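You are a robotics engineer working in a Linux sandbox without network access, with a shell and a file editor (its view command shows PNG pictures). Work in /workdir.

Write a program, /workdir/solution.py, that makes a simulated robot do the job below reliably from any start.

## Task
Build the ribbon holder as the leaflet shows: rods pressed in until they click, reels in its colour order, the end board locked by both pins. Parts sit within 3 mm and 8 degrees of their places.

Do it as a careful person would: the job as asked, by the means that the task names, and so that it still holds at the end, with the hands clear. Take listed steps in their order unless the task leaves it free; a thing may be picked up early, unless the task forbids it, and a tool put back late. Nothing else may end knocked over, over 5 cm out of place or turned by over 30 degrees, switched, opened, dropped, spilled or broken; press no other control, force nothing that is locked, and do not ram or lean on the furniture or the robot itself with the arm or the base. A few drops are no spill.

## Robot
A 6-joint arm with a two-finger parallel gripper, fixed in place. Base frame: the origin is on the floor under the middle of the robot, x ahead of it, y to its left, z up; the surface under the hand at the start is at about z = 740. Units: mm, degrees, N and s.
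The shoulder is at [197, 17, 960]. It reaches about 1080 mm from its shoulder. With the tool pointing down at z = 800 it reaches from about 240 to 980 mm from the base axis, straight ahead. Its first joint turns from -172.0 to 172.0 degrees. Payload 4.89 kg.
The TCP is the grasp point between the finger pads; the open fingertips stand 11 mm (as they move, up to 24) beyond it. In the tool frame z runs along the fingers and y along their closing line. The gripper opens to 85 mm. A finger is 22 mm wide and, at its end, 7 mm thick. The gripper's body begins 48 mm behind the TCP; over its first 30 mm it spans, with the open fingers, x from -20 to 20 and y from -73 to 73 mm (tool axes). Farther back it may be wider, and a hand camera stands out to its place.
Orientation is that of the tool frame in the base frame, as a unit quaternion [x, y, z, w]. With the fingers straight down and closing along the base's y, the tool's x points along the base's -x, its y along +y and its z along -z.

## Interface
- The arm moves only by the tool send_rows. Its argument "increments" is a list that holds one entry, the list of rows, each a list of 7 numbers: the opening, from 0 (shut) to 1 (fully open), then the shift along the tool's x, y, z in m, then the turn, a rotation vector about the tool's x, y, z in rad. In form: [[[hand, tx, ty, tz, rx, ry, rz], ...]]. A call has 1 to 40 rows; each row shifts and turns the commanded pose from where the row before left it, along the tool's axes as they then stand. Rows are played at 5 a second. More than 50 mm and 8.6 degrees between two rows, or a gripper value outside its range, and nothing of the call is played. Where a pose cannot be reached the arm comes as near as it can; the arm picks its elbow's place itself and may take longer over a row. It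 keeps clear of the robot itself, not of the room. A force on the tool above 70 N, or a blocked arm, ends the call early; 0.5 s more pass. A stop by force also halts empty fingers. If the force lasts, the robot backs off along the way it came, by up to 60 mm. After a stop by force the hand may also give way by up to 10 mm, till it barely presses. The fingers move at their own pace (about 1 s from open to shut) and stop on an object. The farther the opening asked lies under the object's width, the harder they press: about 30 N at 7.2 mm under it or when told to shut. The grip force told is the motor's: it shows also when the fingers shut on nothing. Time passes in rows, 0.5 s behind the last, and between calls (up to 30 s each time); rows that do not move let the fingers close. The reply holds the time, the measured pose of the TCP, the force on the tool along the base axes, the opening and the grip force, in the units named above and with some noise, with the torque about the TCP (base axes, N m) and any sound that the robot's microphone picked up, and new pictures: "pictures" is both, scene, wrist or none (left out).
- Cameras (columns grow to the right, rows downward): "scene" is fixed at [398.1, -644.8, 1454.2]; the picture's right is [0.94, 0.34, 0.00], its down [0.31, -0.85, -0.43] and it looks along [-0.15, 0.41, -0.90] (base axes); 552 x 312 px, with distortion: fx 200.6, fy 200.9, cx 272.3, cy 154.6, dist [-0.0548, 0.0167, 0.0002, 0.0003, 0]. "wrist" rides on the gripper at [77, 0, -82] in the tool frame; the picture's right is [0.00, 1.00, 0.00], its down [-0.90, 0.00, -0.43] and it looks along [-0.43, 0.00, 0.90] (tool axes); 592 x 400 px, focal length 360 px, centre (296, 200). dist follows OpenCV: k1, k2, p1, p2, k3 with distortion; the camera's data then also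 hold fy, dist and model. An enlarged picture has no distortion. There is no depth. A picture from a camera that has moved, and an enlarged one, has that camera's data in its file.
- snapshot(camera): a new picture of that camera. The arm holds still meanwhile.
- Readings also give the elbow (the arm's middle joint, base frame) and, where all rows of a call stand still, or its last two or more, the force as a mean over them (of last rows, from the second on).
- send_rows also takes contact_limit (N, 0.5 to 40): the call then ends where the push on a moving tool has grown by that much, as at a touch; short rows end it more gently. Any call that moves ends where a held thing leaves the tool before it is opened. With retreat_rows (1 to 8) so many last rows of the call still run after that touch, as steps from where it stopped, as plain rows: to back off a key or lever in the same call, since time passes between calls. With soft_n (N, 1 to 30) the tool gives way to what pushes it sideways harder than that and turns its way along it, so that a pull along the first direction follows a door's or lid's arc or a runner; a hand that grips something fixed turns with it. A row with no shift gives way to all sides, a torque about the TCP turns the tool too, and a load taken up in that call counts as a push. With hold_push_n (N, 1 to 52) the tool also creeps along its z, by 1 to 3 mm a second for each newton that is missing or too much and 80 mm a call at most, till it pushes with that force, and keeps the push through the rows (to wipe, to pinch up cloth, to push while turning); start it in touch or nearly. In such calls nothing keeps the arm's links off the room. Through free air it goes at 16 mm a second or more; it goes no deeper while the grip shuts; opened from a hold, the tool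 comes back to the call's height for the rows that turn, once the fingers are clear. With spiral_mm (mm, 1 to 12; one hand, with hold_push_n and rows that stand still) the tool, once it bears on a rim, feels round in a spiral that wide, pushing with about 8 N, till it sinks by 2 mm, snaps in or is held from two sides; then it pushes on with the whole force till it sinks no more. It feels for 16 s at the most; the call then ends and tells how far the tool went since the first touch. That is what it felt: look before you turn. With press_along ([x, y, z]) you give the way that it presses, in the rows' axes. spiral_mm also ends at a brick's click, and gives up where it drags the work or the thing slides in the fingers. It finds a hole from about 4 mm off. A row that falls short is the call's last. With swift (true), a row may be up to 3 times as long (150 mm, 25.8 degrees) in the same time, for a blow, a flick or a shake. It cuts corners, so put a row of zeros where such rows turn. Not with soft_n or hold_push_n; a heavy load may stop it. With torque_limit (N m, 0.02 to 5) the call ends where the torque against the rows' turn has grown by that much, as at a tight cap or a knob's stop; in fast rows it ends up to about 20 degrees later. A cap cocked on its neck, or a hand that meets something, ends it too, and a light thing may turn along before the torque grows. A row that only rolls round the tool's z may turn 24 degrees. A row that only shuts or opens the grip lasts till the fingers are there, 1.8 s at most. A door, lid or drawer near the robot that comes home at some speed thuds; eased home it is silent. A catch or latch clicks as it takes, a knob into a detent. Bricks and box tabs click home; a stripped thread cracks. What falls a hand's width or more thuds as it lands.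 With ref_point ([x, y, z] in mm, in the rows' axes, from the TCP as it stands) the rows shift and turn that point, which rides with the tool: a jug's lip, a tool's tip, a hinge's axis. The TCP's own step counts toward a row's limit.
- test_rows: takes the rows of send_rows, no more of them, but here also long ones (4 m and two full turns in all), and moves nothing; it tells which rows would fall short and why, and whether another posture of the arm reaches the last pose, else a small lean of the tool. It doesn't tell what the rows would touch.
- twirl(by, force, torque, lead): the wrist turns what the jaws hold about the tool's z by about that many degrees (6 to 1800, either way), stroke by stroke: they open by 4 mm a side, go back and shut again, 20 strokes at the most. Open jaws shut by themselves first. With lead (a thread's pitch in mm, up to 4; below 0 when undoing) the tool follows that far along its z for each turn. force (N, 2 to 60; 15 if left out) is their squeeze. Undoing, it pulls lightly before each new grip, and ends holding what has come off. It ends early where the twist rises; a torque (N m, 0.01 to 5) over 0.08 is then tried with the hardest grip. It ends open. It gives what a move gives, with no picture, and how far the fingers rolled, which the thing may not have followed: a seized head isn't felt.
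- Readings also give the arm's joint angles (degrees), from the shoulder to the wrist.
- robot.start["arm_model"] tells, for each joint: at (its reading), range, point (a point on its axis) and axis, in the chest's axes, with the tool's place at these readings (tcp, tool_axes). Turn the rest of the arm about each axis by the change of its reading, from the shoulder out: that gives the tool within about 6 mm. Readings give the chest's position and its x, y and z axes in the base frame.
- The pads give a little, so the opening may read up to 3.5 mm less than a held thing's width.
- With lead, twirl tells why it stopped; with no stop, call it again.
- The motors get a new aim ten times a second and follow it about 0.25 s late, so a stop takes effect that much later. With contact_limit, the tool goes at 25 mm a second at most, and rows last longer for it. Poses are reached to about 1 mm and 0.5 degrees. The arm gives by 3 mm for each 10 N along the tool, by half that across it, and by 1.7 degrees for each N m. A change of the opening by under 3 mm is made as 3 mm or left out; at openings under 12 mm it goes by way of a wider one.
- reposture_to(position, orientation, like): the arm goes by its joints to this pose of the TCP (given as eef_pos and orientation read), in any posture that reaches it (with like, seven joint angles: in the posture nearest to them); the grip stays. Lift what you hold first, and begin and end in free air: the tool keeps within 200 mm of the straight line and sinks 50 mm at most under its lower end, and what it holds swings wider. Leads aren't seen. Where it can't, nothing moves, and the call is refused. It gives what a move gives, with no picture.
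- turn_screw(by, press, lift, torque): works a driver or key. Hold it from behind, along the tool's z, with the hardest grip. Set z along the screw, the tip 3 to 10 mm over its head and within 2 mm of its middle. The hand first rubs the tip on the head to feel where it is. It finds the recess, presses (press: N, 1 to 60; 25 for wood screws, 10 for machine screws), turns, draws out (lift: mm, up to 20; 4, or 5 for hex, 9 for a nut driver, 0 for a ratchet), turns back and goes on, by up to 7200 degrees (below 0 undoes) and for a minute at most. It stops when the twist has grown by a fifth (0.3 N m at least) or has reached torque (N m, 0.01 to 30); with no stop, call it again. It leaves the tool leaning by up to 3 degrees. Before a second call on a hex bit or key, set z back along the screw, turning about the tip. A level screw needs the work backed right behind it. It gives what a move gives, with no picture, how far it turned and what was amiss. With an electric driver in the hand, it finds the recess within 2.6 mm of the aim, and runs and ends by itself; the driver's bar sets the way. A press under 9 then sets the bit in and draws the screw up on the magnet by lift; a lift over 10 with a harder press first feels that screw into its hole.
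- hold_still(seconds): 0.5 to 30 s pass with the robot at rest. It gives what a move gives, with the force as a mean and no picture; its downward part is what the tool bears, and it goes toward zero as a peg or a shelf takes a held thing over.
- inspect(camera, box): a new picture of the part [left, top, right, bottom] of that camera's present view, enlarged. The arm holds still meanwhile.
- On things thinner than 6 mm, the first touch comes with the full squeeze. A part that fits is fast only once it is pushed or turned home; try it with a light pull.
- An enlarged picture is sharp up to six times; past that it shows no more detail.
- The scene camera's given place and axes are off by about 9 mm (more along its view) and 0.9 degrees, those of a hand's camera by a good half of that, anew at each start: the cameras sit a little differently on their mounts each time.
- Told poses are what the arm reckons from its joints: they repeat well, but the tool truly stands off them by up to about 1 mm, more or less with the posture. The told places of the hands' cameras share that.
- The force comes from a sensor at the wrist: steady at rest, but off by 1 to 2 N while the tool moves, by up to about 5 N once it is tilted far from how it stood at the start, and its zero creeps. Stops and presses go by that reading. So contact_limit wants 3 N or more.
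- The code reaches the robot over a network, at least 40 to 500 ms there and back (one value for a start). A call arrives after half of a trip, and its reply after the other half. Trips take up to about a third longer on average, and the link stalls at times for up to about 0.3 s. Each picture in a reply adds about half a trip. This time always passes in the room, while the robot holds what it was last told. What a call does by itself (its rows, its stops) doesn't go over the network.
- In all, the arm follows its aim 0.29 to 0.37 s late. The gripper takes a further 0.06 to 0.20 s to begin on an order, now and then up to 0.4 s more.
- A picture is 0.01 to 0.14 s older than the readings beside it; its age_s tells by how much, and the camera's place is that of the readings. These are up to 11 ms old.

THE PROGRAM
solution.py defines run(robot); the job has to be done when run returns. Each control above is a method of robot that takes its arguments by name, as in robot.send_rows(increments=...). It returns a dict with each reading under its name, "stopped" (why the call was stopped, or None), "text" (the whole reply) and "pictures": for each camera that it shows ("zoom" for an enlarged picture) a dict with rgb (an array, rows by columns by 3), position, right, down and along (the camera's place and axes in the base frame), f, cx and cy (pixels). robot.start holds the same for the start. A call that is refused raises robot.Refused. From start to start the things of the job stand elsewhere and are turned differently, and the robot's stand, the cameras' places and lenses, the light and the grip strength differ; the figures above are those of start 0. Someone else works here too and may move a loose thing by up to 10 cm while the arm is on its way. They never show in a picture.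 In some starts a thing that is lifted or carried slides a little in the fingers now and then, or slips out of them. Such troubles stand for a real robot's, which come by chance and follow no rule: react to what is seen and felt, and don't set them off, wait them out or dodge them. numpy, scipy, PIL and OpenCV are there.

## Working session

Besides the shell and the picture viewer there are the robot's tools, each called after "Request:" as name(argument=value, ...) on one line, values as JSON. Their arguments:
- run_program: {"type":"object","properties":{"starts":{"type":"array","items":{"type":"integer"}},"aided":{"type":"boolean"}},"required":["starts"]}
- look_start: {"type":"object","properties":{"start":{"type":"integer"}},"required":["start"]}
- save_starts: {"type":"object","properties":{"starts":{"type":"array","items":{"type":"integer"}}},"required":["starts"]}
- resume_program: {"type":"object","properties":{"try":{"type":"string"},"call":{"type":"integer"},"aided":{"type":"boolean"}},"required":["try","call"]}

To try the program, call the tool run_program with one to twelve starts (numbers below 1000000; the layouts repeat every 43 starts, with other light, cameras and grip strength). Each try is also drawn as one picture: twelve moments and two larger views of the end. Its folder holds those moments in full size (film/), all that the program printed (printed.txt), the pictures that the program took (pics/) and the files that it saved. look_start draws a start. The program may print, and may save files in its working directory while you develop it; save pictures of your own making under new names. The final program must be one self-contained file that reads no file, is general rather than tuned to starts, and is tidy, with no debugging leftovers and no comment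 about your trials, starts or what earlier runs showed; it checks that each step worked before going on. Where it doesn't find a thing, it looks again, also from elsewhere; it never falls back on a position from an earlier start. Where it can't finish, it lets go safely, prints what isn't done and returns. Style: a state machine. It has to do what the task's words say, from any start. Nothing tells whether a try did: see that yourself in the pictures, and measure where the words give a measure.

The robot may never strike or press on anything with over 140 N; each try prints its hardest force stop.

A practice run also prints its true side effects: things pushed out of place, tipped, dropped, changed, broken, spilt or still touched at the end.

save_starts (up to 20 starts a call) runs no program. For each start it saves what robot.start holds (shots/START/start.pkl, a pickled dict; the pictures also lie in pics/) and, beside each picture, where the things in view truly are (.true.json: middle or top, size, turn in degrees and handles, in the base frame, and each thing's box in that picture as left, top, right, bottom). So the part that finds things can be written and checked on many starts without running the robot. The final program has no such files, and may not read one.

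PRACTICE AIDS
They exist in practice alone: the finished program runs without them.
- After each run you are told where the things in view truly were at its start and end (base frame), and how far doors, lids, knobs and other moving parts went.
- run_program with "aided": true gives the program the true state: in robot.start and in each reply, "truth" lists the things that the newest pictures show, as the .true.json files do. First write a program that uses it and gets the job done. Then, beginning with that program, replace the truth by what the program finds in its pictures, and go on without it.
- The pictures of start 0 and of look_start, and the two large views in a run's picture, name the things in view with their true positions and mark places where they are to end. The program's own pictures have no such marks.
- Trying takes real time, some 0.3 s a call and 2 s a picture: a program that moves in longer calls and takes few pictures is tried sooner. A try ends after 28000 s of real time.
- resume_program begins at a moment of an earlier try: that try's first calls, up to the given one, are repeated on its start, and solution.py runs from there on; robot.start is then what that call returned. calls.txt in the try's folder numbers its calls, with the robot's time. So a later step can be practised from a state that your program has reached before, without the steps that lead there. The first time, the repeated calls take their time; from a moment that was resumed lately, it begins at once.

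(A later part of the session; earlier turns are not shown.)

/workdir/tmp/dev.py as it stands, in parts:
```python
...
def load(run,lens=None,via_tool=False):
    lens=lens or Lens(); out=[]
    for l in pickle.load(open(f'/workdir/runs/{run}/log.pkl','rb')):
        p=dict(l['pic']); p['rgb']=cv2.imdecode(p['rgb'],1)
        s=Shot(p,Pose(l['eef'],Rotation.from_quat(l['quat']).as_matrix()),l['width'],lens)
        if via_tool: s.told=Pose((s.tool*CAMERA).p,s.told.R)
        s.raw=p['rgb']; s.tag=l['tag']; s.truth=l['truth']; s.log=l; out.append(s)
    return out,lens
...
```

```bash
cd /workdir && cat src/h_job.py
```

```text
# ---------------------------------------------------------------- the job

MOST_TRIES, MOST_BUMPS = 24, 8
# kind: how far a part may be seen to stand out of its place, and how often it is pressed if it stands out farther
SEATING = {"rod": (2.0, 1), "reel": (2.0, 4), "board": (1.5, 4), "pin": (2.0, 3)}
# what a fit raises where a picture shows too little of a shape
UNUSABLE_FIT = (ValueError, IndexError, cv2.error)


class NoWay(Exception):
    """The arm has no clear way to a pose."""


class Job:
    """A state machine: each state is a method that returns the next state."""

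    def __init__(self, robot):
        self.arm, self.lens = Arm(robot), Lens()
        self.steps, self.room = leaflet_steps(), None
        self.overview = []
        self.step = self.thing = self.grasp = self.held = self.mounting = self.site = None
        self.proud, self.jams, self.bumps = 0.0, 0, 0

    def run(self):
        state = self.seek_holder
        while state is not None:
            try:
                state = state()
            except Slipped:
                state = self.after_slip
            except (Bumped, NoWay, self.arm.robot.Refused, *UNUSABLE_FIT):
                state = self.after_bump

    # ------------------------------------------------------------ moving and looking

    def shot(self):
        return Shot(self.arm.reply["pictures"]["wrist"], self.arm.pose, self.arm.width, self.lens)

    def hand(self):
        """Points over the hand and what it holds, in the tool frame."""
        points = hand_points(max(self.arm.width, self.arm.opening))
        return points if self.held is None else np.r_[points, self.held.at(self.thing.shape.extremes)]

    def arm_fits(self, pose):
        angles = self.arm.kinematics.solve(pose)
        if angles is None or self.room.leaflet is None:
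            return angles is not None
        return LEAFLET.at(self.room.leaflet).distance(self.arm.kinematics.links(angles)).min() > 65

    def paths(self, goal, detour):
        """Yields clear ways up, across and down to the goal, the lowest first. A detour turns the hand over the holder."""
        arm, start, bodies, points = self.arm, self.arm.aim, self.room.bodies(), self.hand()
        over_holder = [Pose(self.room.holder.at((100, -60, 260)), pose.R) for pose in (start, goal)]
        for height in np.arange(min(start.p[2], goal.p[2]), max(start.p[2], goal.p[2], 1080) + 20, 20):
            first, last = (Pose((*pose.p[:2], max(pose.p[2], height)), pose.R) for pose in (start, goal))
            stops = [first] + over_holder * detour + [last]
            across = [pose for a, b in zip(stops, stops[1:]) for pose in arm.swing(a, b, 40)]
            swept = (pose.at(points) for pose in [first] + across)
            if all(clearance(bodies, hand) > 14 and hand[:, 2].min() > TABLE_Z + 55 for hand in swept):
                up = arm.steps(start, first, 25) + [first] if first.p[2] > start.p[2] + 0.5 else []
                down = [last, last] + arm.steps(last, goal, 25) if last.p[2] > goal.p[2] + 0.5 else []
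                if all(clearance(bodies, pose.at(points)) > 1 for pose in down) and all(map(self.arm_fits, across[::2])):
                    yield up + across + down

    def route(self, goal, then=()):
        """Poses that lead to the goal and that the robot can follow, with those that come then; or None."""
        paths = chain(islice(self.paths(goal, False), 2), islice(self.paths(goal, True), 1)) if self.arm_fits(goal) else ()
        return next((poses for poses in paths if self.arm.allows(poses + list(then))), None)

    def go(self, goal, pictures="none"):
        poses = self.route(goal)
        if poses is None:
            raise NoWay()
        self.arm.glide(poses, 1, pictures)

    def look_at(self, target, distance, yaws, pitches=(5, 20, -12, 35)):
        """A shot of the target from the first of these directions that is open and that the arm can take, or None."""
        facing, bodies = heading(-self.room.holder.R[:, 0]), self.room.bodies()

        def blocked(goal):
            sight = np.outer(np.arange(38, 160, 4), unit(goal.at(CAMERA.p) - target))
            return distance_to(bodies, target + sight).min() < 0

        goals = [viewpoint(target, distance, facing + yaw, pitch) for yaw, pitch in grid(yaws, pitches)]
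        for goal in sorted(goals, key=blocked):
            poses = self.route(goal) if clearance(bodies, goal.at(self.hand())) > 25 else None
            if poses is not None:
                self.arm.glide(poses, 1, "wrist")
                return self.shot()
        return None

    # ------------------------------------------------------------ planning

    def mounting_for(self, held, margin):
        """How the present part, so held, goes into its place with the hand clear of all else; or None."""
        bodies, holder = self.room.bodies(self.thing), self.room.holder
        on, _, off = OPENINGS[self.step.shape.kind]
        for mounting in mountings(self.step, partway=margin < 1):
            outside, entry = way_in(self.step.shape, mounting)
            tools = [holder * mounting.shifted(shift) * held.inv() for shift in (0, entry / 4, entry / 2, entry, outside)]
            checks = [(tools[0], off)] + [(tool, on) for tool in tools]
            if all(clearance(bodies, tool.at(hand_points(opening))) > margin for tool, opening in checks):
                if self.arm_fits(tools[0]) and self.arm_fits(tools[-1]):
                    return mounting
        return None

    def has_access(self, pose, grasp, bodies, margin):
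        """Whether the hand can come down to the present part and shut on it, in a way that has not failed before."""
        tool = pose * grasp.tool
        if tool.R[2, 2] > -0.66 or abs(tool.R[2, 1]) > 0.45:
            return False
        if any(tool.near(other, 8, 9) for other in self.step.failed):
            return False
        spread = np.concatenate([rise(tool, height).at(hand_points(grasp.wide)) for height in (0, 12, 28, 48)])
        swept = np.r_[tool.at(hand_points(grasp.on)), spread]
        return (swept[:, 2].min() > TABLE_Z + 0.8 and distance_to(bodies, swept).min() > margin
                and self.step.shape.at(pose).distance(spread).min() > 0)

    def mounting_grasps(self, place):
        """Yields (pose of the part, grasp) for the ways to take the present part there that serve to mount it."""
        kind, bodies = self.step.shape.kind, self.room.bodies(self.thing)
        on, wide, off = OPENINGS[kind]
        ways = product(likenesses(kind, place, self.room.holder), holds(kind))
        options = sorted(((a + b, pose, tool) for (a, pose), (b, tool) in ways), key=lambda option: option[0])
        for opening, margin, tight in ((wide, 4.0, 1.2), (on + 9, 1.0, 0.3)):
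            mountable = {}
            for _, pose, tool in options:
                grasp = Grasp(tool, on, opening, off, True)
                if mountable.get(tool, True) and self.has_access(pose, grasp, bodies, margin):
                    mountable[tool] = mountable.get(tool) or self.mounting_for(tool.inv(), tight) is not None
                    if mountable[tool] and self.arm_fits(pose * tool):
                        yield pose, grasp

    def shifting_grasps(self, place):
        """Yields (pose of the part, grasp) for the ways to take the present part there just to set it down elsewhere."""
        shape, bodies = self.step.shape, self.room.bodies(self.thing)
        options = sorted(((a / 3 + b, pose, tool, width) for a, pose in likenesses(shape.kind, place, self.room.holder)
                          for b, tool, width in pinches(shape, pose)), key=lambda option: option[0])
        for spare, margin in ((13, 2.0), (8, 0.5), (8, -2.5)):
            for _, pose, tool, width in options:
                grasp = Grasp(tool, width, width + spare, width + 10, False)
                if self.has_access(pose, grasp, bodies, margin) and self.arm_fits(pose * tool):
                    yield pose, grasp

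    def places(self):
        """Yields poses on bare table for the held part, first those at which it can be taken to be mounted."""
        shape, bodies, points = self.step.shape, self.room.bodies(), hand_points(self.grasp.off)
        spots, others = self.room.free_spots(self.thing.pose.p)[:5], []
        for rank, resting in restings(shape, self.held, self.grasp.on):
            turned = [Pose(R=rot_z(yaw)) * resting for yaw in range(0, 360, 45)]
            turned.sort(key=lambda pose: pose.gap(self.arm.pose * self.held)[1])
            for place in (pose.shifted(spot) for spot in spots for pose in turned):
                tool = place * self.held.inv()
                if distance_to(bodies, np.r_[tool.at(points), place.at(shape.extremes)]).min() > 12 and self.arm_fits(tool):
                    if rank < 2 and any(self.mounting_grasps(place)):
                        yield place
                    else:
                        others.append(place)
        yield from others

    # ------------------------------------------------------------ states: getting to know the room

    def seek_holder(self):
        arm, centre = self.arm, self.arm.kinematics.centre
        bearing = reel_bearing(arm.robot.start["pictures"]["scene"], centre)
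        bearing = heading(arm.pose.p - centre) if bearing is None else bearing
        for reach, aside in grid((500, 620), (0, -35, 35, -70, 70)):
            goal = Pose(centre + rot_z(bearing + aside) @ (reach, 0, 1050), hand_down(bearing + aside))
            poses = arm.swing(arm.aim, goal, 40)
            if arm.allows(poses):
                arm.glide(poses, 1, "wrist")
                shot = self.shot()
                holder = find_holder(shot)
                if holder is not None:
                    self.room, self.overview = Room(Pose((*holder.p[:2], TABLE_Z), holder.R)), [shot]
                    return self.calibrate
        return self.finish

    def calibrate(self):
        """Looks at the holder from several sides, to learn its pose and how the camera sits."""
        room, shots = self.room, self.overview
        shots += [self.look_at(room.holder.at((65, 90, 0)), 460, (-80, -50, 0))]
        room.leaflet = find_leaflet([shot for shot in shots if shot], room.holder)
        middle = room.holder.at((65, 0, 30))
        for yaw, pitches in ((-55, (5, 15)), (0, (-15, -5)), (55, (5, -5)), (0, (25, 15))):
            shots.append(self.look_at(middle, 290, (yaw, 0.6 * yaw), pitches))
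        shots.append(self.look_at(middle, 230, (0,), (0, 10)))
        shots[:] = [shot for shot in shots if shot]
        guess = Guess(room.holder, (15, 15, 1), (0.1, 0.1, 3))
        room.holder = fit_edges(shots[1:], HOLDER, guess, (16, 12, 9, 6, 4, 3, 2, 2), lens=self.lens)
        self.lens.balance = white_balance(shots, room.holder)
        for shot in shots:
            shot.colours.clear()
        return self.survey

    def survey(self):
        room = self.room
        views = (((-200, -30), 370, (0, -30, 30)), ((230, 60), 380, (0, -40, -80)), ((390, 0), 380, (-85, -120, -50, 180)))
        shots = [self.look_at(room.holder.at((*spot, 30)), distance, yaws, (-5, 10, 25)) for spot, distance, yaws in views]
        shots = [shot for shot in shots if shot]
        room.leaflet = find_leaflet(self.overview + shots, room.holder) or room.leaflet
        for step in sorted(self.steps, key=lambda step: step.shape.kind != "reel"):
            if step.shape is not ROD:
                room.discover(step.shape, self.overview[:1] + shots)
        room.note_cradle()
        room.note_table(self.overview + shots)
        return self.study_rest

    def study_rest(self):
        """Takes two close looks at the board and the rest in which it stands."""
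        room, shots = self.room, []
        board = next((thing for thing in room.loose if thing.shape is BOARD), None)
        for yaws, back in (((-40, 0, 40), 40), ((-95, -125, 75, -65), 70)):
            if board is not None:
                shot = self.look_at(board.pose.p - back * room.holder.R[:, 0], 260, yaws)
                shots += [shot] * (shot is not None)
                if shot is not None and not room.confirm(board, shot):
                    room.loose.remove(board)
                    board = room.discover(BOARD, shots)
        if board is not None and shots:
            room.note_rest(board.pose, shots)
        return self.next_step

    # ------------------------------------------------------------ states: taking a part

    def next_step(self):
        self.step = next((step for step in self.steps if not step.done), None)
        if self.step is None:
            return self.finish
        self.step.tries += 1
        if self.step.tries > MOST_TRIES:
            return self.finish
        return self.locate if self.step.lead is None else self.search

    def locate(self):
        """Takes a close look, from the side, at where the part was last seen."""
        room, shape = self.room, self.step.shape
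        self.thing = next((thing for thing in room.loose if thing.shape is shape), None)
        if self.thing is None:
            return self.sweep
        yaws = {"board": (-50, -130, 50, 0), "reel": (-35, 35, 0, -70)}.get(shape.kind, (-75, 75, -110, -40, 0, 180))
        shot = self.look_at(self.thing.pose.p, 215, yaws)
        return self.approach if shot is None or self.still_there(shot) else self.next_step

    def still_there(self, shot):
        """Whether the shot shows the present part where it was. If not, that is where a search will begin."""
        if self.room.confirm(self.thing, shot):
            return True
        self.room.loose.remove(self.thing)
        self.step.follow(self.thing.pose.p)
        return False

    def search(self):
        """Looks from three sides at where the part may lie, and once more if the views only half show it."""
        room, step = self.room, self.step
        spot, step.lead = np.array([*step.lead[:2], TABLE_Z + 20]), None
        step.searched.append(spot)
        shots = [self.look_at(spot, 320, yaws) for yaws in ((-20, 0, -45), (-100, -75, -130, -160), (60, 30, 90, 130, 175))]
        thing = room.discover(step.shape, [shot for shot in shots if shot], fallen=True)
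        if thing is not None and (len(thing.shots) < 2 or np.linalg.norm((thing.pose.p - spot)[:2]) > 120):
            if step.follow(thing.pose.p):
                room.loose.remove(thing)
        return self.next_step

    def sweep(self):
        """Looks over the whole table, from two sides, for a sign of the part."""
        room, step = self.room, self.step
        if step.views is None:
            first = (step.searched or [room.holder.at((-200 if step.shape.kind == "reel" else 330, -20, 20))])[0]
            spots = room.holder.at(grid((-330, -140, 50, 250, 450), (-130, 130), [20]))
            spots = spots[np.argsort(np.linalg.norm(spots - first, axis=1))]
            step.views = [(spot, yaw) for yaw in (-20, -110) for spot in spots]
        while step.views:
            spot, yaw = step.views.pop(0)
            shot = self.look_at(spot, 360, yaw + np.array([0, -40, 40, -90, 90, 180]))
            sightings = room.sightings(shot, [shot], step.shape, True) if shot else []
            for share, pose in sorted(sightings, key=lambda found: -found[0]):
                if share > 0.4 and room.has_room(step.shape, pose) and step.follow(pose.p):
                    return self.next_step
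        return self.finish

    def approach(self):
        """Goes to just above the part and looks again, till the hand stands right."""
        arm, thing = self.arm, self.thing
        refused = []
        for pose, grasp in chain(self.mounting_grasps(thing.pose), self.shifting_grasps(thing.pose)):
            tool, arm.opening = pose * grasp.tool, grasp.wide
            if len(refused) < 90 and not any(tool.near(other, 25, 6) for other in refused):
                leeway = [rise(tool, height).shifted(6 * np.r_[way, 0]) for height in (0, 30, 60) for way in COMPASS[::6]]
                poses = self.route(rise(tool, 48), leeway)
                if poses is not None:
                    break
                refused.append(tool)
        else:
            return self.finish
        thing.pose, self.grasp = pose, grasp
        for _ in range(3):
            arm.glide(poses, 1, "wrist")
            if not self.still_there(self.shot()):
                break
            above = rise(thing.pose * grasp.tool, 48)
            if above.near(arm.pose, 5, 20):
                return self.take
            if not above.near(arm.pose, 25, 20):
                return self.next_step
            poses = arm.steps(arm.aim, above, 10)
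        self.step.failed.append(tool)
        return self.next_step

    def take(self):
        arm, step, thing, grasp = self.arm, self.step, self.thing, self.grasp
        tool = thing.pose * grasp.tool
        arm.move(rise(tool, 42))
        if arm.feel(tool, 5) or arm.pose.gap(tool)[0] < 2.5:
            arm.grip(0)
            if abs(arm.width - grasp.on) < 3.5:
                self.room.loose.remove(thing)
                self.held, arm.held_width = grasp.tool.inv().shifted(arm.pose.local(tool.p) * (1, 0, 1)), arm.width
                self.jams, step.presses, step.searched, step.views = 0, 0, [], None
                free = arm.aim.shifted(self.room.way_out(thing))
                if (free.near(arm.aim, 1, 1) or arm.feel(free, 20)) and arm.feel(rise(free, 22), 20):
                    return self.carry if grasp.mounts else self.put_down
                arm.move(tool)
                self.held = None
                self.room.loose.insert(0, thing)
            arm.grip(grasp.wide)
        step.failed.append(tool)
        arm.move(rise(arm.pose, 42))
        return self.next_step

    def put_down(self):
        """Sets the held part down on bare table, to take it anew."""
        arm, thing = self.arm, self.thing
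        for place in self.places():
            poses = self.route((place * self.held.inv()).shifted(50 * UP))
            if poses is not None:
                arm.glide(poses, 1, "wrist")
                self.measure(self.shot())
                tool = place * self.held.inv()
                arm.trim(tool.shifted(20 * UP))
                arm.feel(tool.shifted(-8 * UP), 4, 1.5)
                self.release(0.5)
                thing.pose, thing.trust, self.step.failed = place, 2.0, []
                self.room.loose.insert(0, thing)
                return self.next_step
        return self.finish

    def release(self, lift=0.0):
        """Takes the load off the held part, opens the fingers a little and draws them away."""
        arm = self.arm
        arm.move(arm.pose.shifted(lift * UP))
        self.thing.pose, self.thing.shots, self.held = arm.pose * self.held, [], None
        arm.grip(self.grasp.off)
        arm.move(arm.aim * Pose((0, 0, -45)), pace=10)

    # ------------------------------------------------------------ states: mounting it

    def tool_at(self, shift):
        """The tool pose that has the held part at that shift from its place."""
        return self.site * self.mounting.shifted(np.array(shift, float)) * self.held.inv()

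    def off_place(self):
        """The held part's present shift from its place."""
        return self.site.local((self.arm.pose * self.held).p) - self.mounting.p

    def measure(self, shot):
        """Finds in one shot how the part lies in the fingers, and the holder behind it. Returns whether it could."""
        shape, tool = self.thing.shape, shot.tool
        share, pose = find_in_hand(shot, shape, tool * self.held)
        if share < 0.35:
            return False
        self.held = tool.inv() * pose
        others = [thing.body for thing in self.room.mounted] + [shape.at(pose)]
        guess = Guess(self.room.holder, (0.7, 0.7, 0.5), (0.05, 0.05, 0.15))
        self.site = fit_edges([shot], HOLDER, guess, (4, 3, 2), others)
        return True

    def carry(self):
        """Brings the part before its place and measures it there, till the two agree."""
        shape, self.site = self.step.shape, self.room.holder
        for _ in range(3):
            self.mounting = self.mounting_for(self.held, 1.2) or self.mounting_for(self.held, 0.0)
            if self.mounting is None:
                break
            outside, entry = way_in(shape, self.mounting)
            self.go(self.tool_at(outside), "wrist")
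            if not self.measure(self.shot()):
                break
            if self.tool_at(outside).near(self.arm.pose, 4, 3):
                self.arm.trim(self.tool_at(entry))
                return getattr(self, "fit_" + shape.kind)
        return self.put_down

    def fit_rod(self):
        arm = self.arm
        arm.feel(self.tool_at((6, 0, 0)), 11, 3)
        if self.off_place()[0] > 10:
            return self.back_off
        self.step.clicked = "snap" in arm.heard
        arm.feel(self.tool_at((-9, 0, 0)), 24, 3)
        self.step.clicked |= "snap" in arm.heard
        return self.let_go

    def slide_on(self, height, limit):
        """Slides the held part along the rods to its place, giving way where they push it aside."""
        arm, free = self.arm, self.arm.force
        for _ in range(5):
            arrived = arm.feel(self.tool_at((0, 0, height)), limit, 4)
            aside = (arm.force - free) @ self.site.R * (0, 1, 1)
            if arrived or self.off_place()[0] < 2 or np.linalg.norm(aside) < 1.5:
                break
            self.site = self.site.shifted(self.site.R @ unit(aside))
            arm.move(self.tool_at((self.off_place()[0], 0, height)))
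        return self.back_off if self.off_place()[0] > 5 else self.let_go

    def fit_reel(self):
        return self.slide_on(0, 8)

    def fit_board(self):
        """Stands the board on the plate and grips it anew, which sets it level, then slides it over the rods."""
        arm = self.arm
        ahead = way_in(BOARD, self.mounting)[1][0]
        if arm.feel(self.tool_at((ahead, 0, -7)), 4, 1):
            return self.back_off
        standing = self.site * self.mounting.shifted(self.off_place() * (1, 1, 0))
        arm.grip(self.grasp.on + 5)
        if not arm.pose.near(standing * self.grasp.tool, 3, 3):
            arm.feel(standing * self.grasp.tool, 4, 3)
        arm.grip(0)
        self.held, arm.held_width = arm.pose.inv() * standing, arm.width
        arm.trim(self.tool_at((ahead, 0, 0.4)))
        return self.slide_on(0.4, 10)

    def fit_pin(self):
        arm = self.arm
        arm.feel(self.tool_at((0, 0, -5)), 8, 1.5)
        return self.back_off if self.off_place()[2] > 5 else self.let_go

    def back_off(self):
        """The part did not go in: draws it out again, to measure it again or to take it anew."""
        self.jams += 1
        entry = way_in(self.step.shape, self.mounting)[1]
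        self.arm.feel(self.tool_at(self.off_place() * (1 + self.step.inward) - self.step.inward * np.abs(entry)), 20)
        return self.carry if self.jams < 3 and self.step.shape is not ROD else self.put_down

    def let_go(self):
        self.release()
        return self.check

    def check(self):
        """Looks whether the part is in its place. If not, it is pressed home or else sought, to be taken anew."""
        room, step, proud = self.room, self.step, None
        for yaws in ((0, -30, 30), (-60, 60, -90)):
            shot = self.look_at(room.holder.at(step.place.p), 215, yaws) if proud is None else None
            proud = proud if shot is None else room.stands_proud(step, shot)
        if proud is not None:
            slack, most_presses = SEATING[step.shape.kind]
            if proud < slack + 0.5 * step.presses and (step.clicked or step.shape is not ROD):
                self.thing.pose, step.done = room.holder * step.place, True
                room.mounted.append(self.thing)
                return self.next_step
            if step.presses < most_presses:
                self.proud = proud
                return self.press
        step.follow(self.thing.pose.p)
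        return self.next_step

    def press(self):
        """Pushes the part the rest of its way with the shut fingers."""
        arm, step = self.arm, self.step
        step.presses += 1
        arm.grip(0)
        home, inward = self.room.holder * pusher(step), self.room.holder.R @ step.inward
        before = home.shifted(-(self.proud + 8) * inward)
        self.go(before.shifted(45 * UP))
        arm.feel(before, 5)
        force, beyond = (38, 13) if step.shape is ROD else (10, 0.5)
        firm = not arm.feel(home.shifted(beyond * inward), force, 3)
        step.clicked |= firm or "snap" in arm.heard
        arm.move(before, before.shifted(45 * UP))
        return self.check

    # ------------------------------------------------------------ states: trouble, and the end

    def after_slip(self):
        """The part has left the fingers: it may have stayed on its way in, else it lies near."""
        arm, thing = self.arm, self.thing
        thing.pose, thing.shots, self.held = arm.pose * self.held, [], None
        arm.feel(arm.aim.shifted(45 * UP), 15)
        arm.grip(self.grasp.wide)
        off = self.room.holder.local(thing.pose.p) - self.step.place.p
        if np.linalg.norm(off) < np.linalg.norm(way_in(thing.shape, self.step.place)[1]):
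            return self.check
        self.step.follow(thing.pose.p)
        return self.next_step

    def after_bump(self):
        """A move or a look has failed: rises clear and tries the step again."""
        self.bumps += 1
        if self.bumps > MOST_BUMPS:
            return self.finish if self.bumps < MOST_BUMPS + 4 else self.report
        self.arm.feel(self.arm.aim.shifted(40 * UP), 15)
        if self.held is None:
            return self.next_step if self.steps[0].tries else self.seek_holder
        return self.carry if self.bumps % 2 and self.grasp.mounts else self.put_down

    def finish(self):
        """Leaves nothing in the hand and lifts it clear."""
        arm = self.arm
        if self.held is not None:
            arm.held_width = None
            arm.feel(Pose((*arm.aim.p[:2], TABLE_Z + 10), arm.aim.R), 4, 3)
            self.release(0.5)
        arm.feel(Pose((*arm.aim.p[:2], max(arm.aim.p[2], TABLE_Z + 200)), arm.aim.R), 10)
        return self.report

    def report(self):
        missing = [step.name for step in self.steps if not step.done]
        print("Not done: " + ", ".join(missing) if missing else "The ribbon holder is built.")
        return None


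def run(robot):
    Job(robot).run()
```

```bash
cd /workdir && cat tmp/fin.py && ls runs/ | tail -15 && ls runs/032_start137 && cat runs/032_start137/printed.txt | tail -30 && cat tmp/tail.py
```

```text
import sys,re,glob,pickle
import numpy as np
np.set_printoptions(suppress=True,linewidth=200,precision=1)
T=dict(purple=17.8,orange=52.4,pink=87.0,red=13.5,yellow=39.4,green=65.4,blue=91.4,end=111)
out=[]
for d in sorted(sum((glob.glob(f'/workdir/runs/{a}*') for a in sys.argv[1:]),[])):
    L=pickle.load(open(d+'/log.pkl','rb'))
    if L[-1]['step']!='near pin' or not L[-1]['truth']: continue
    p,R=L[-1]['holder']; Rt=np.round(R); last={}
    for l in L[-6:]:
        for t in l['truth']: last.setdefault(t['name'],[]).append(t)
    o=p.copy(); k=int(abs(Rt[1,0])>0.5); o[k]=np.round((p[k]+1)/50)*50-1; o[1-k]=np.round(p[1-k]/25)*25; o[2]=740
    try: row=[((np.array(last[[n for n in last if n.startswith(c+' ')][0]][-1]['centre'])-o)@Rt)[0]-x for c,x in T.items()]
    except IndexError: continue
    b=(np.array(last['end board'][-1]['centre'])-o)@Rt
    e=(p+R@(100,0,0)-o-Rt@(100,0,0))@Rt
    print(d.split('/')[-1].ljust(14),np.array(row),'board y',b[1],'est-true',e); out.append(np.r_[row,e])
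out=np.array(out); print(list(T)); print('mean',out.mean(0)); print('sd',out.std(0)); print('max',out.max(0)); print('min',out.min(0))
031_start127
031_start128
031_start129
032_start130
032_start131
032_start132
032_start133
032_start134
032_start135
032_start136
032_start137
032_start138
032_start139
032_start140
032_start141
calls.txt
film
film.png
log.pkl
pics
printed.txt
solution.py
trace.txt
The ribbon holder is built.


# ---- development only
import pickle, time, re
np.set_printoptions(suppress=True, linewidth=200, precision=1)
_LOG = []; _out = open('trace.txt', 'w')
def say(*a):
    print(*a, file=_out, flush=True)
_run = run
def run(robot):
    job = Job(robot); now = {'state': ''}
    def traced(name):
        f = getattr(Job, name)
        def g(self):
            now['state'] = name; t0 = time.process_time()
            say(f"[{self.arm.reply['time_s']:.0f}s c{calls[0]}] {name} {self.step.name if self.step else ''}")
            try:
                return f(self)
            except Exception as e:
                say('   EXC', type(e).__name__, self.arm.stopped, self.arm.heard); raise
        g.__name__ = name
        setattr(Job, name, g)
    calls = [0]
    for n in ('send_rows', 'test_rows', 'snapshot', 'inspect', 'hold_still'):
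        def wrapped(f=getattr(robot, n), n=n, **k):
            calls[0] += 1
            r = f(**k)
            if n == 'send_rows' and (r.get('stopped') or 'heard' in r['text'] or 'contact_limit' in k or 'hold_push_n' in k):
                H = job.room.holder if job.room else Pose()
                say('     rows', len(k['increments'][0]), 'lim', k.get('contact_limit'), 'tcp', H.local(r['eef_pos']), 'off', None if job.held is None or job.mounting is None or job.site is None else job.site.local((Pose(r['eef_pos'], Rotation.from_quat(r['orientation']).as_matrix()) * job.held).p) - job.mounting.p, 'F', np.array(r['ft_force']) @ H.R, 'w', r['gripper_width'], (r.get('stopped') or '')[:70], [l for l in r['text'].splitlines() if l.startswith(('heard', 'spiral', 'felt'))])
            if n == 'test_rows' and r.get('would fall short'):
                say('     refused', str(r.get('would fall short'))[:150], 'of', len(k['increments'][0]))
            return r
        setattr(robot, n, wrapped)
    import inspect as _i
    for name, f in list(vars(Job).items()):
        if callable(f) and len(_i.signature(f).parameters) == 1 and name not in ('run', 'shot', 'hand', 'grasps', '__init__', 'off_place', 'release', 'places', 'still_there'):
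            traced(name)
    _shot = Job.shot
    def shot(self):
        r = self.arm.reply; p = dict(r['pictures']['wrist']); p['rgb'] = cv2.imencode('.png', p['rgb'])[1]
        room = self.room
        _LOG.append(dict(tag=now['state'], step=self.step.name if self.step else '', pic=p, eef=r['eef_pos'], quat=r['orientation'], width=r['gripper_width'], truth=r.get('truth'), call=calls[0],
                         mount=(self.lens.mount.p, self.lens.mount.R), balance=self.lens.balance, held=None if self.held is None else (self.held.p, self.held.R),
                         holder=room and (room.holder.p, room.holder.R), things=room and [(t.shape.kind, t.shape.colour, t.pose.p, t.pose.R, t in room.mounted) for t in room.loose + room.mounted]))
        return _shot(self)
    Job.shot = shot
    def truth_near(p, kind):
        ts = [t for t in job.arm.reply.get('truth') or [] if kind in t['name'].split() and 'rest' not in t['name'] and 'cradle' not in t['name']]
        if not ts: return ''
        t = min(ts, key=lambda t: np.linalg.norm(np.array(t['centre']) - p))
        return f"true-est {(np.array(t['centre']) - p) @ job.room.holder.R} tilt {t['tilt']}"
    _confirm = Room.confirm
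    def confirm(self, thing, shot):
        b = thing.pose; ok = _confirm(self, thing, shot)
        say('     confirm', ok, thing.shape.kind, self.holder.local(thing.pose.p), 'moved', np.round(b.gap(thing.pose), 1), 'axis', (thing.pose.R[:, 0] @ self.holder.R * 57.3), truth_near(thing.pose.p, thing.shape.kind))
        return ok
    Room.confirm = confirm
    _discover = Room.discover
    def discover(self, shape, shots, fallen=False):
        t = _discover(self, shape, shots, fallen)
        say('     discover', shape.kind, shape.colour, t and (self.holder.local(t.pose.p), len(t.shots), (t.pose.R[:, 0] @ self.holder.R * 57.3)), truth_near(t.pose.p, shape.kind) if t and fallen else '')
        return t
    Room.discover = discover
    _nr = Room.note_rest
    def nr(self, board, shots):
        _nr(self, board, shots)
        say('     rest', self.rest and (self.holder.local(self.rest.p), round(wrap(heading(self.rest.R[:, 0]) - heading(self.holder.R[:, 0])))), [(self.rest.local(t.pose.p), len(t.shots)) for t in self.loose if t.shape is ROD])
    Room.note_rest = nr
    _fih = globals()['find_in_hand']
    def fih(*a):
        r = _fih(*a); now['share'] = r[0]; return r
    globals()['find_in_hand'] = fih
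    _take = Job.take
    def take(self):
        g = self.grasp; t = self.thing.pose * g.tool
        say('     grasp', 'mounts' if g.mounts else 'NOTE pinch', g.on, g.wide, 'tcp', self.room.holder.local(t.p), 'z', t.R[:, 2] @ self.room.holder.R * 10, 'y', t.R[:, 1] @ self.room.holder.R * 10)
        return _take(self)
    Job.take = take
    _measure = Job.measure
    def measure(self, shot):
        b = self.held; r = _measure(self, shot)
        say('     measure', np.round(now['share'], 2), 'shift', self.held.p - b.p, 'turn', np.degrees(rotvec_of(self.held.R @ b.R.T)), 'holder', self.room.holder.local((self.site or self.room.holder).at((100, 0, 30))) - (100, 0, 30), 'w', self.arm.width, truth_near((shot.tool * self.held).p, self.thing.shape.kind))
        return r
    Job.measure = measure
    _sp = Room.stands_proud
    def sp(self, step, shot):
        r = _sp(self, step, shot)
        say('     proud', r if r is None else round(r, 1), truth_near(self.holder.at(step.place.p), step.shape.kind))
        return r
    Room.stands_proud = sp
    try:
        job.run()
    finally:
        pickle.dump(_LOG, open('log.pkl', 'wb'))
        say('cpu', time.process_time())
```

```bash
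cd /workdir && python3 - <<'E'
import pickle, numpy as np
np.set_printoptions(suppress=True,linewidth=200,precision=1)
L=pickle.load(open('runs/032_start137/log.pkl','rb'))
p,R=L[-1]['holder']; print(p, np.degrees(np.arctan2(R[1,0],R[0,0])))
last={}
for l in L[-6:]:
    for t in l['truth'] or []: last[t['name']+str(np.round(np.array(t['centre'])/15))]=t
for n,t in last.items(): print(t['name'].ljust(28), (np.array(t['centre'])-p)@R, t.get('tilt'))
E
```

```text
[653.6 -89.1 739.6] -135.44833181644265
locking pin                  [261.8 118.3  26.1] 0
locking pin                  [127.2  62.7  25.3] 1
end board                    [112.1   0.4  50.3] 0
red ribbon reel              [ 13.4 -37.1  51.4] 90
yellow ribbon reel           [ 40.3 -38.3  51.4] 90
green ribbon reel            [ 67.9 -37.4  51.4] 90
blue ribbon reel             [ 93.3 -37.2  51.4] 90
purple ribbon reel           [17.1 37.9 51.4] 90
orange ribbon reel           [52.4 38.1 51.4] 90
pink ribbon reel             [87.8 38.4 51.3] 90
holder rod                   [ 56.6 -37.5  52.4] 90
holder rod                   [55.3 38.2 52.4] 90
rod rest                     [311.1  50.   15.2] 0
ribbon holder leaflet        [ 48.3 303.3 133.1] 0
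reel cradle                  [-180.6  -94.5    8.6] 0
pom-pom packet               [655.1 -75.3   9. ] 0
locking pin                  [139.5 -61.6  45.4] 1
locking pin                  [127.5 -61.   24.4] 0
```

View /workdir/runs/032_start137/film.png

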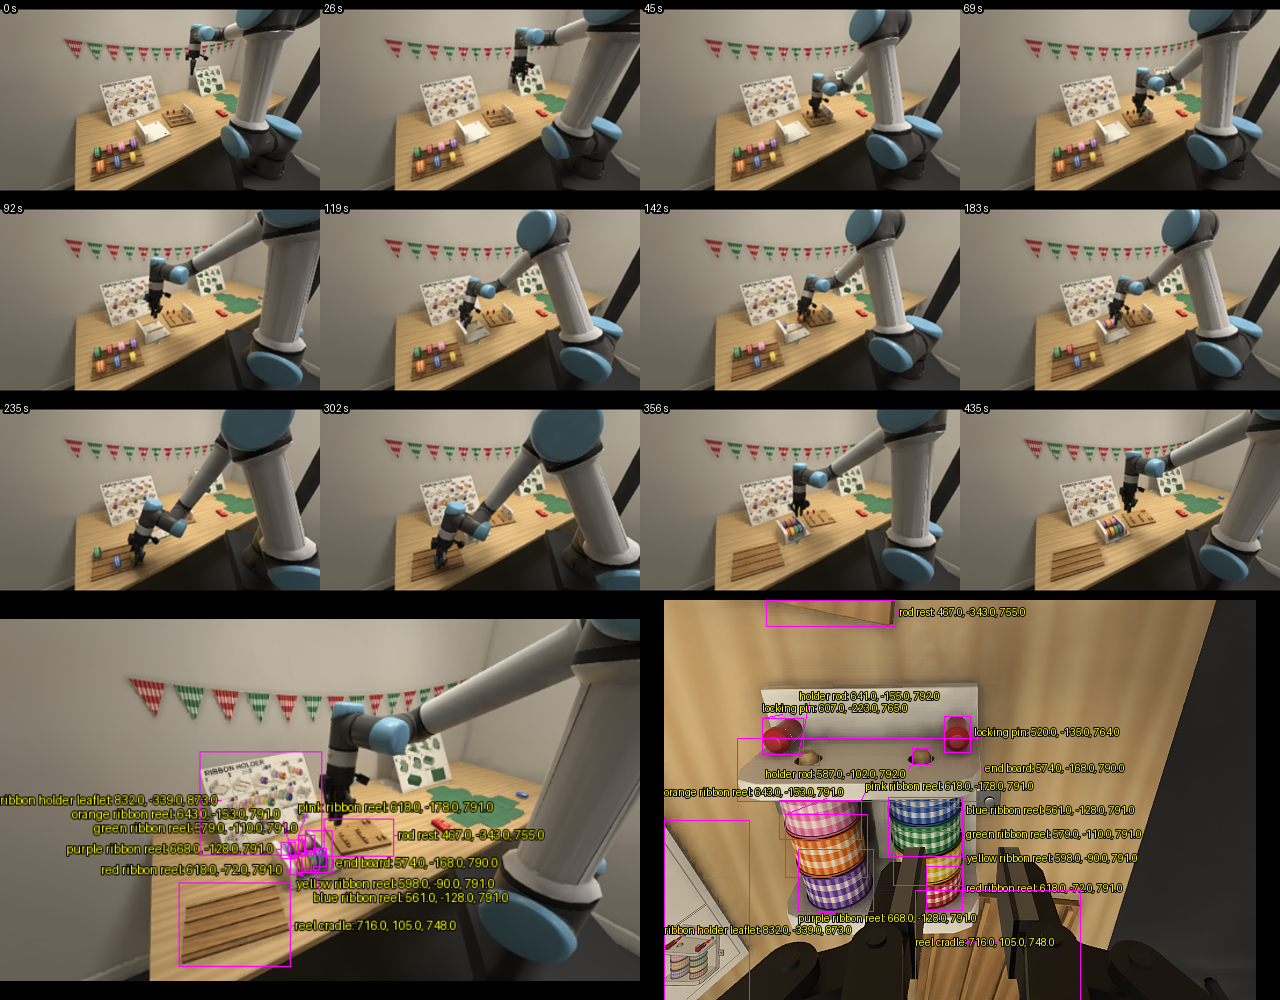

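```bash
cd /workdir && cat tmp/short.py && cat mkdrop.sh && cat src/g_holds.py
```

```text
# ---- development only: lets parts go short of their place
_rng = np.random.default_rng()
_tool_at = Job.tool_at
_short = {}; _first = {}
def tool_at(self, shift):
    shift = np.array(shift, float); k = self.step.shape.kind
    if self.step.name not in _short:
        _short[self.step.name] = {'rod': _rng.uniform(2, 6), 'reel': _rng.uniform(2, 12), 'board': _rng.uniform(2, 9), 'pin': _rng.uniform(3, 7)}[k] * (_rng.random() < 0.7)
        say('   NOTE short', self.step.name, round(_short[self.step.name], 1))
    s = _short[self.step.name]
    if s and self.step.tries == _first.setdefault(self.step.name, self.step.tries):
        if k == 'pin': shift[2] = max(shift[2], s)
        else: shift[0] = max(shift[0], s)
    return _tool_at(self, shift)
Job.tool_at = tool_at
Job.back_off = lambda self: self.let_go
#!/bin/bash
# usage: mkdrop.sh "('rod','pin')" "{'rod':1}" quick
sed -e "s/ONLY_, DROPS_/$1, $2/; s/QUICK_/$3/" tmp/drop.py > tmp/drop_now.py
./build.sh tmp/tail.py tmp/drop_now.py


# ---------------------------------------------------------------- the steps and the ways to hold their parts

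class Step:
    """One part of the leaflet, with its place in the holder's frame."""

    def __init__(self, name, shape, place):
        self.name, self.shape, self.place = name, shape, place
        self.inward = -UP if shape is PIN else np.array([-1.0, 0, 0])
        self.done = self.clicked = False
        self.tries = self.presses = 0
        self.lead = self.views = None
        self.searched, self.failed = [], []

    def follow(self, point):
        """Takes the point as where to look for the part next, unless it was twice sought there. Returns whether it did."""
        if sum(np.linalg.norm((point - spot)[:2]) < 45 for spot in self.searched) < 2:
            self.lead = point
        return self.lead is not None


def leaflet_steps():
    sides = ((1, "far"), (-1, "near"))
    pin_axes = np.array([[0, 0, 1], [0, -1, 0], [1, 0, 0]], float)
    return ([Step(name + " rod", ROD, Pose((ROD_END - 68.5, side * ROD_Y, ROD_Z))) for side, name in sides]
            + [Step(colour + " reel", reel_shape(colour, width), Pose((x, side * ROD_Y, ROD_Z)))
               for colour, width, side, x in REELS]
            + [Step("end board", BOARD, Pose((BOARD_X, 0, PLATE_TOP + 36)))]
            + [Step(name + " pin", PIN, Pose((PIN_X, side * PIN_Y, PLATE_TOP + 10.5), pin_axes)) for side, name in sides])


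# kind: the opening on the part, before taking it, and after letting it go
OPENINGS = {"rod": (12, 34, 24), "reel": (54, 70, 60), "board": (12, 30, 20), "pin": (17, 34, 25), "shut": (0, 0, 0)}


class Grasp:
    """A way to take a part: the tool's pose in the part's frame, the openings, and whether it serves to mount it."""

    def __init__(self, tool, on, wide, off, mounts):
        self.tool, self.on, self.wide, self.off, self.mounts = tool, on, wide, off, mounts


def hold(kind, R, point, depth, turned=False):
    """The tool's pose in the part's frame, with the fingertips that far past a point of the part."""
    return Pose(point + (depth - fingertip(OPENINGS[kind][0])) * R[:, 2], R @ rot_z(180 * turned))


def holds(kind):
    """The ways to hold a part for mounting it, as (cost, tool pose in the part's frame)."""
    if kind == "rod":
        return [(abs(pitch) / 10 + 3 * turned + (depth < 8) + abs(x - 1) / 6,
                 hold(kind, hand_down(180, pitch), (x, 0, 0), depth, turned))
                for pitch, depth, x, turned in grid((0, 12, -12, 25), (8.5, 4.5, 2.5), (1, -12, 15), (0, 1))]
    if kind == "reel":
        return [(abs(pitch - 22) / 8 + 3 * turned + (12 - depth) / 2 + x / 4,
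                 hold(kind, hand_down(180, pitch), (x, 0, 0), depth, turned))
                for pitch, depth, x, turned in grid((6, 14, 22, 30, 38, 46), (12, 7), (2, 4.5), (0, 1))]
    if kind == "board":
        return [(max(pitch / 4, -pitch / 10) + abs(y) / 10 + (19 - depth) / 2,
                 hold(kind, hand_down(90, pitch), (0, y, 36 - depth), 0))
                for pitch, depth, y in grid((0, 10, -10, 20, -20, 30, -30, 38, -38, 45, -45), (19, 15), (0, 8, -8))]
    return [(abs(lean - 18) / 6 + 3 * turned + z / 2 + (x + 2) / 3,
             hold(kind, hand_down(180, 90 - lean), (x, 0, z), 0, turned))
            for lean, x, z, turned in grid((12, 18, 24, 32, 45, 55), (-2, 2, 6), (0, 1.5, 3, 4.5), (0, 1))]


def pinch_places(shape):
    """Where a part can be pinched just to shift it, as (point, closing line, width) in its frame."""
    x, y, z = np.eye(3)
    if shape is BOARD:
        return ([(along * y, z, 72) for along in (0, -18, 18, -36, 36)]
                + [(point, x, 12) for point in grid([0], (-66, -18, 18, 66), (-26, 0, 22))])
    if shape.kind == "reel":
        width = 2 * shape.corners[:, 0].max()
        return [(0 * x, y, 54), (8 * x, y, 54), (0 * x, x, width), (14 * z, x, width)]
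    if shape is ROD:
        return [(along * x, y, 12) for along in (0, -18, 18, -36, 36, 54)]
    return [(3 * x, y, 17), (12 * x, y, 17), (6 * y, x, 43), (-6 * y, x, 43)]


def pinches(shape, pose):
    """The ways to pinch a part that lies at that pose, as (cost, tool pose in the part's frame, width)."""
    found = []
    for point, closing, width in pinch_places(shape):
        for side, lean, depth in grid((1, -1), (0, 22, -22, 45, -45), (12, 8, 5, 3)):
            if abs(pose.R[2] @ closing) < 0.45:
                plumb = squared(side * closing, -pose.R[2]) @ rot_z(-90)
                R = plumb @ rot_y(lean)
                tip = point + (depth - 11 * abs(np.sin(np.radians(lean)))) * plumb[:, 2]
                tool = Pose(tip - fingertip(width) * R[:, 2], R)
                ranks = [rank for rank, _ in restings(shape, tool.inv(), width)]
                cost = np.linalg.norm(point) / 12 + abs(lean) / 22 + (12 - depth) / 4
                found += [(cost + 8 * min(ranks), tool, width)] if ranks else []
    return found


def restings(shape, held, width):
    """The ways to set a part, so held, on the table, as (rank, pose over a spot); low ranks are easier to take anew."""
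    x, y, z = np.eye(3)
    closing, fingers = held.R[1:]
    side = unit(fingers * (0, 1, 1))
    downs = {"rod": [(0, side)], "pin": [(0, -x), (0.2, side)], "reel": [(0, side), (0.2, x), (0.2, -x)],
             "board": [(0, -z), (1, y), (1, -y), (2, x), (2, -x), (2, z)]}[shape.kind]
    found = []
    for rank, down in downs:
        if down @ fingers > 0.66 and abs(down @ closing) < 0.45:
            pose = Pose(R=squared(-UP, x) @ squared(down, closing).T)
            pose = pose.shifted(-shape.bottom(pose) * UP)
            found += [(rank, pose)] if (pose * held.inv()).at(hand_points(width))[:, 2].min() > -3.5 else []
    return found


def rise(tool, height):
    """The tool's pose that much higher, along a line between its pads."""
    return tool.shifted(height * unit(UP - tool.R[2, 1] * tool.R[:, 1]))


def likenesses(kind, pose, holder):
    """The poses that a part might as well be said to have, as (cost, pose)."""
    if kind == "board":
        return [(0.5 * (R[:, 0] @ holder.R[:, 0] > 0), Pose(pose.p, R)) for R in (pose.R, pose.R @ rot_z(180))]
    found = []
    for axis in (pose.R[:, 0], -pose.R[:, 0])[:1 + (kind == "reel")]:
        standing = abs(axis[2]) > 0.7
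        R = squared(axis, holder.R[:, 0] if standing else UP)
        backward = 0 if standing else 1.5 * (1 - axis @ holder.R[:, 0])
        rolls = np.arange(-165, 181, 15) if standing else np.arange(-20, 21, 10)
        found += [(backward + abs(roll) / (50 if standing else 6), Pose(pose.p, R @ rot_x(roll))) for roll in rolls]
    return found


def mountings(step, partway):
    """The poses, in the holder's frame, in which a part may be let go, the best first. A reel may be left partway on."""
    kind, outward = step.shape.kind, -np.sign(step.place.p[1])
    if kind == "board":
        return [step.place * Pose(R=rot_z(flip)) for flip in (180, 0)]
    rolls = {"rod": (0, 12, -12), "reel": (10, 0, 20, -10), "pin": (0, 12, -12, 24, -24)}[kind]
    shortfalls = (0, 3, 7, 12) if kind == "reel" and partway else (0,)
    return [step.place * Pose((short, 0, 0), rot_x(outward * roll)) for short in shortfalls for roll in rolls]


def way_in(shape, mounting):
    """Shifts from a part's place, in the holder's frame: where it is measured, and where it starts going in."""
    if shape is PIN:
        return np.array([12.0, 0, 22]), np.array([0.0, 0, 16])
    if shape is BOARD:
        return np.array([68.0, 0, 38]), np.array([26.0, 0, 7])
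    ahead = 18.0 if shape is ROD else ROD_END + shape.corners[:, 0].max() + 4 - mounting.p[0]
    return np.array([ahead + 8, 0, 0]), np.array([ahead, 0, 0])


def pusher(step):
    """The pose, in the holder's frame, in which the shut fingers touch a part that is in its place."""
    reach = step.shape.corners[:, 0].max()
    tip, pitch = {"rod": ((reach + 11, 0, -6), 8), "reel": ((reach + 11, 0, 11), 8),
                  "board": ((reach + 11, 0, -29), 14), "pin": ((4, 0, reach + 0.5), 8)}[step.shape.kind]
    return hold("shut", hand_down(180, pitch), step.place.p + tip, 0)


def viewpoint(target, distance, yaw, pitch):
    """The tool pose that has the target a little above the middle of the hand camera's picture."""
    R = hand_down(yaw, pitch)
    return Pose(target - R @ (distance * CAMERA.R @ unit((0, -0.1, 1)) + CAMERA.p), R)
```

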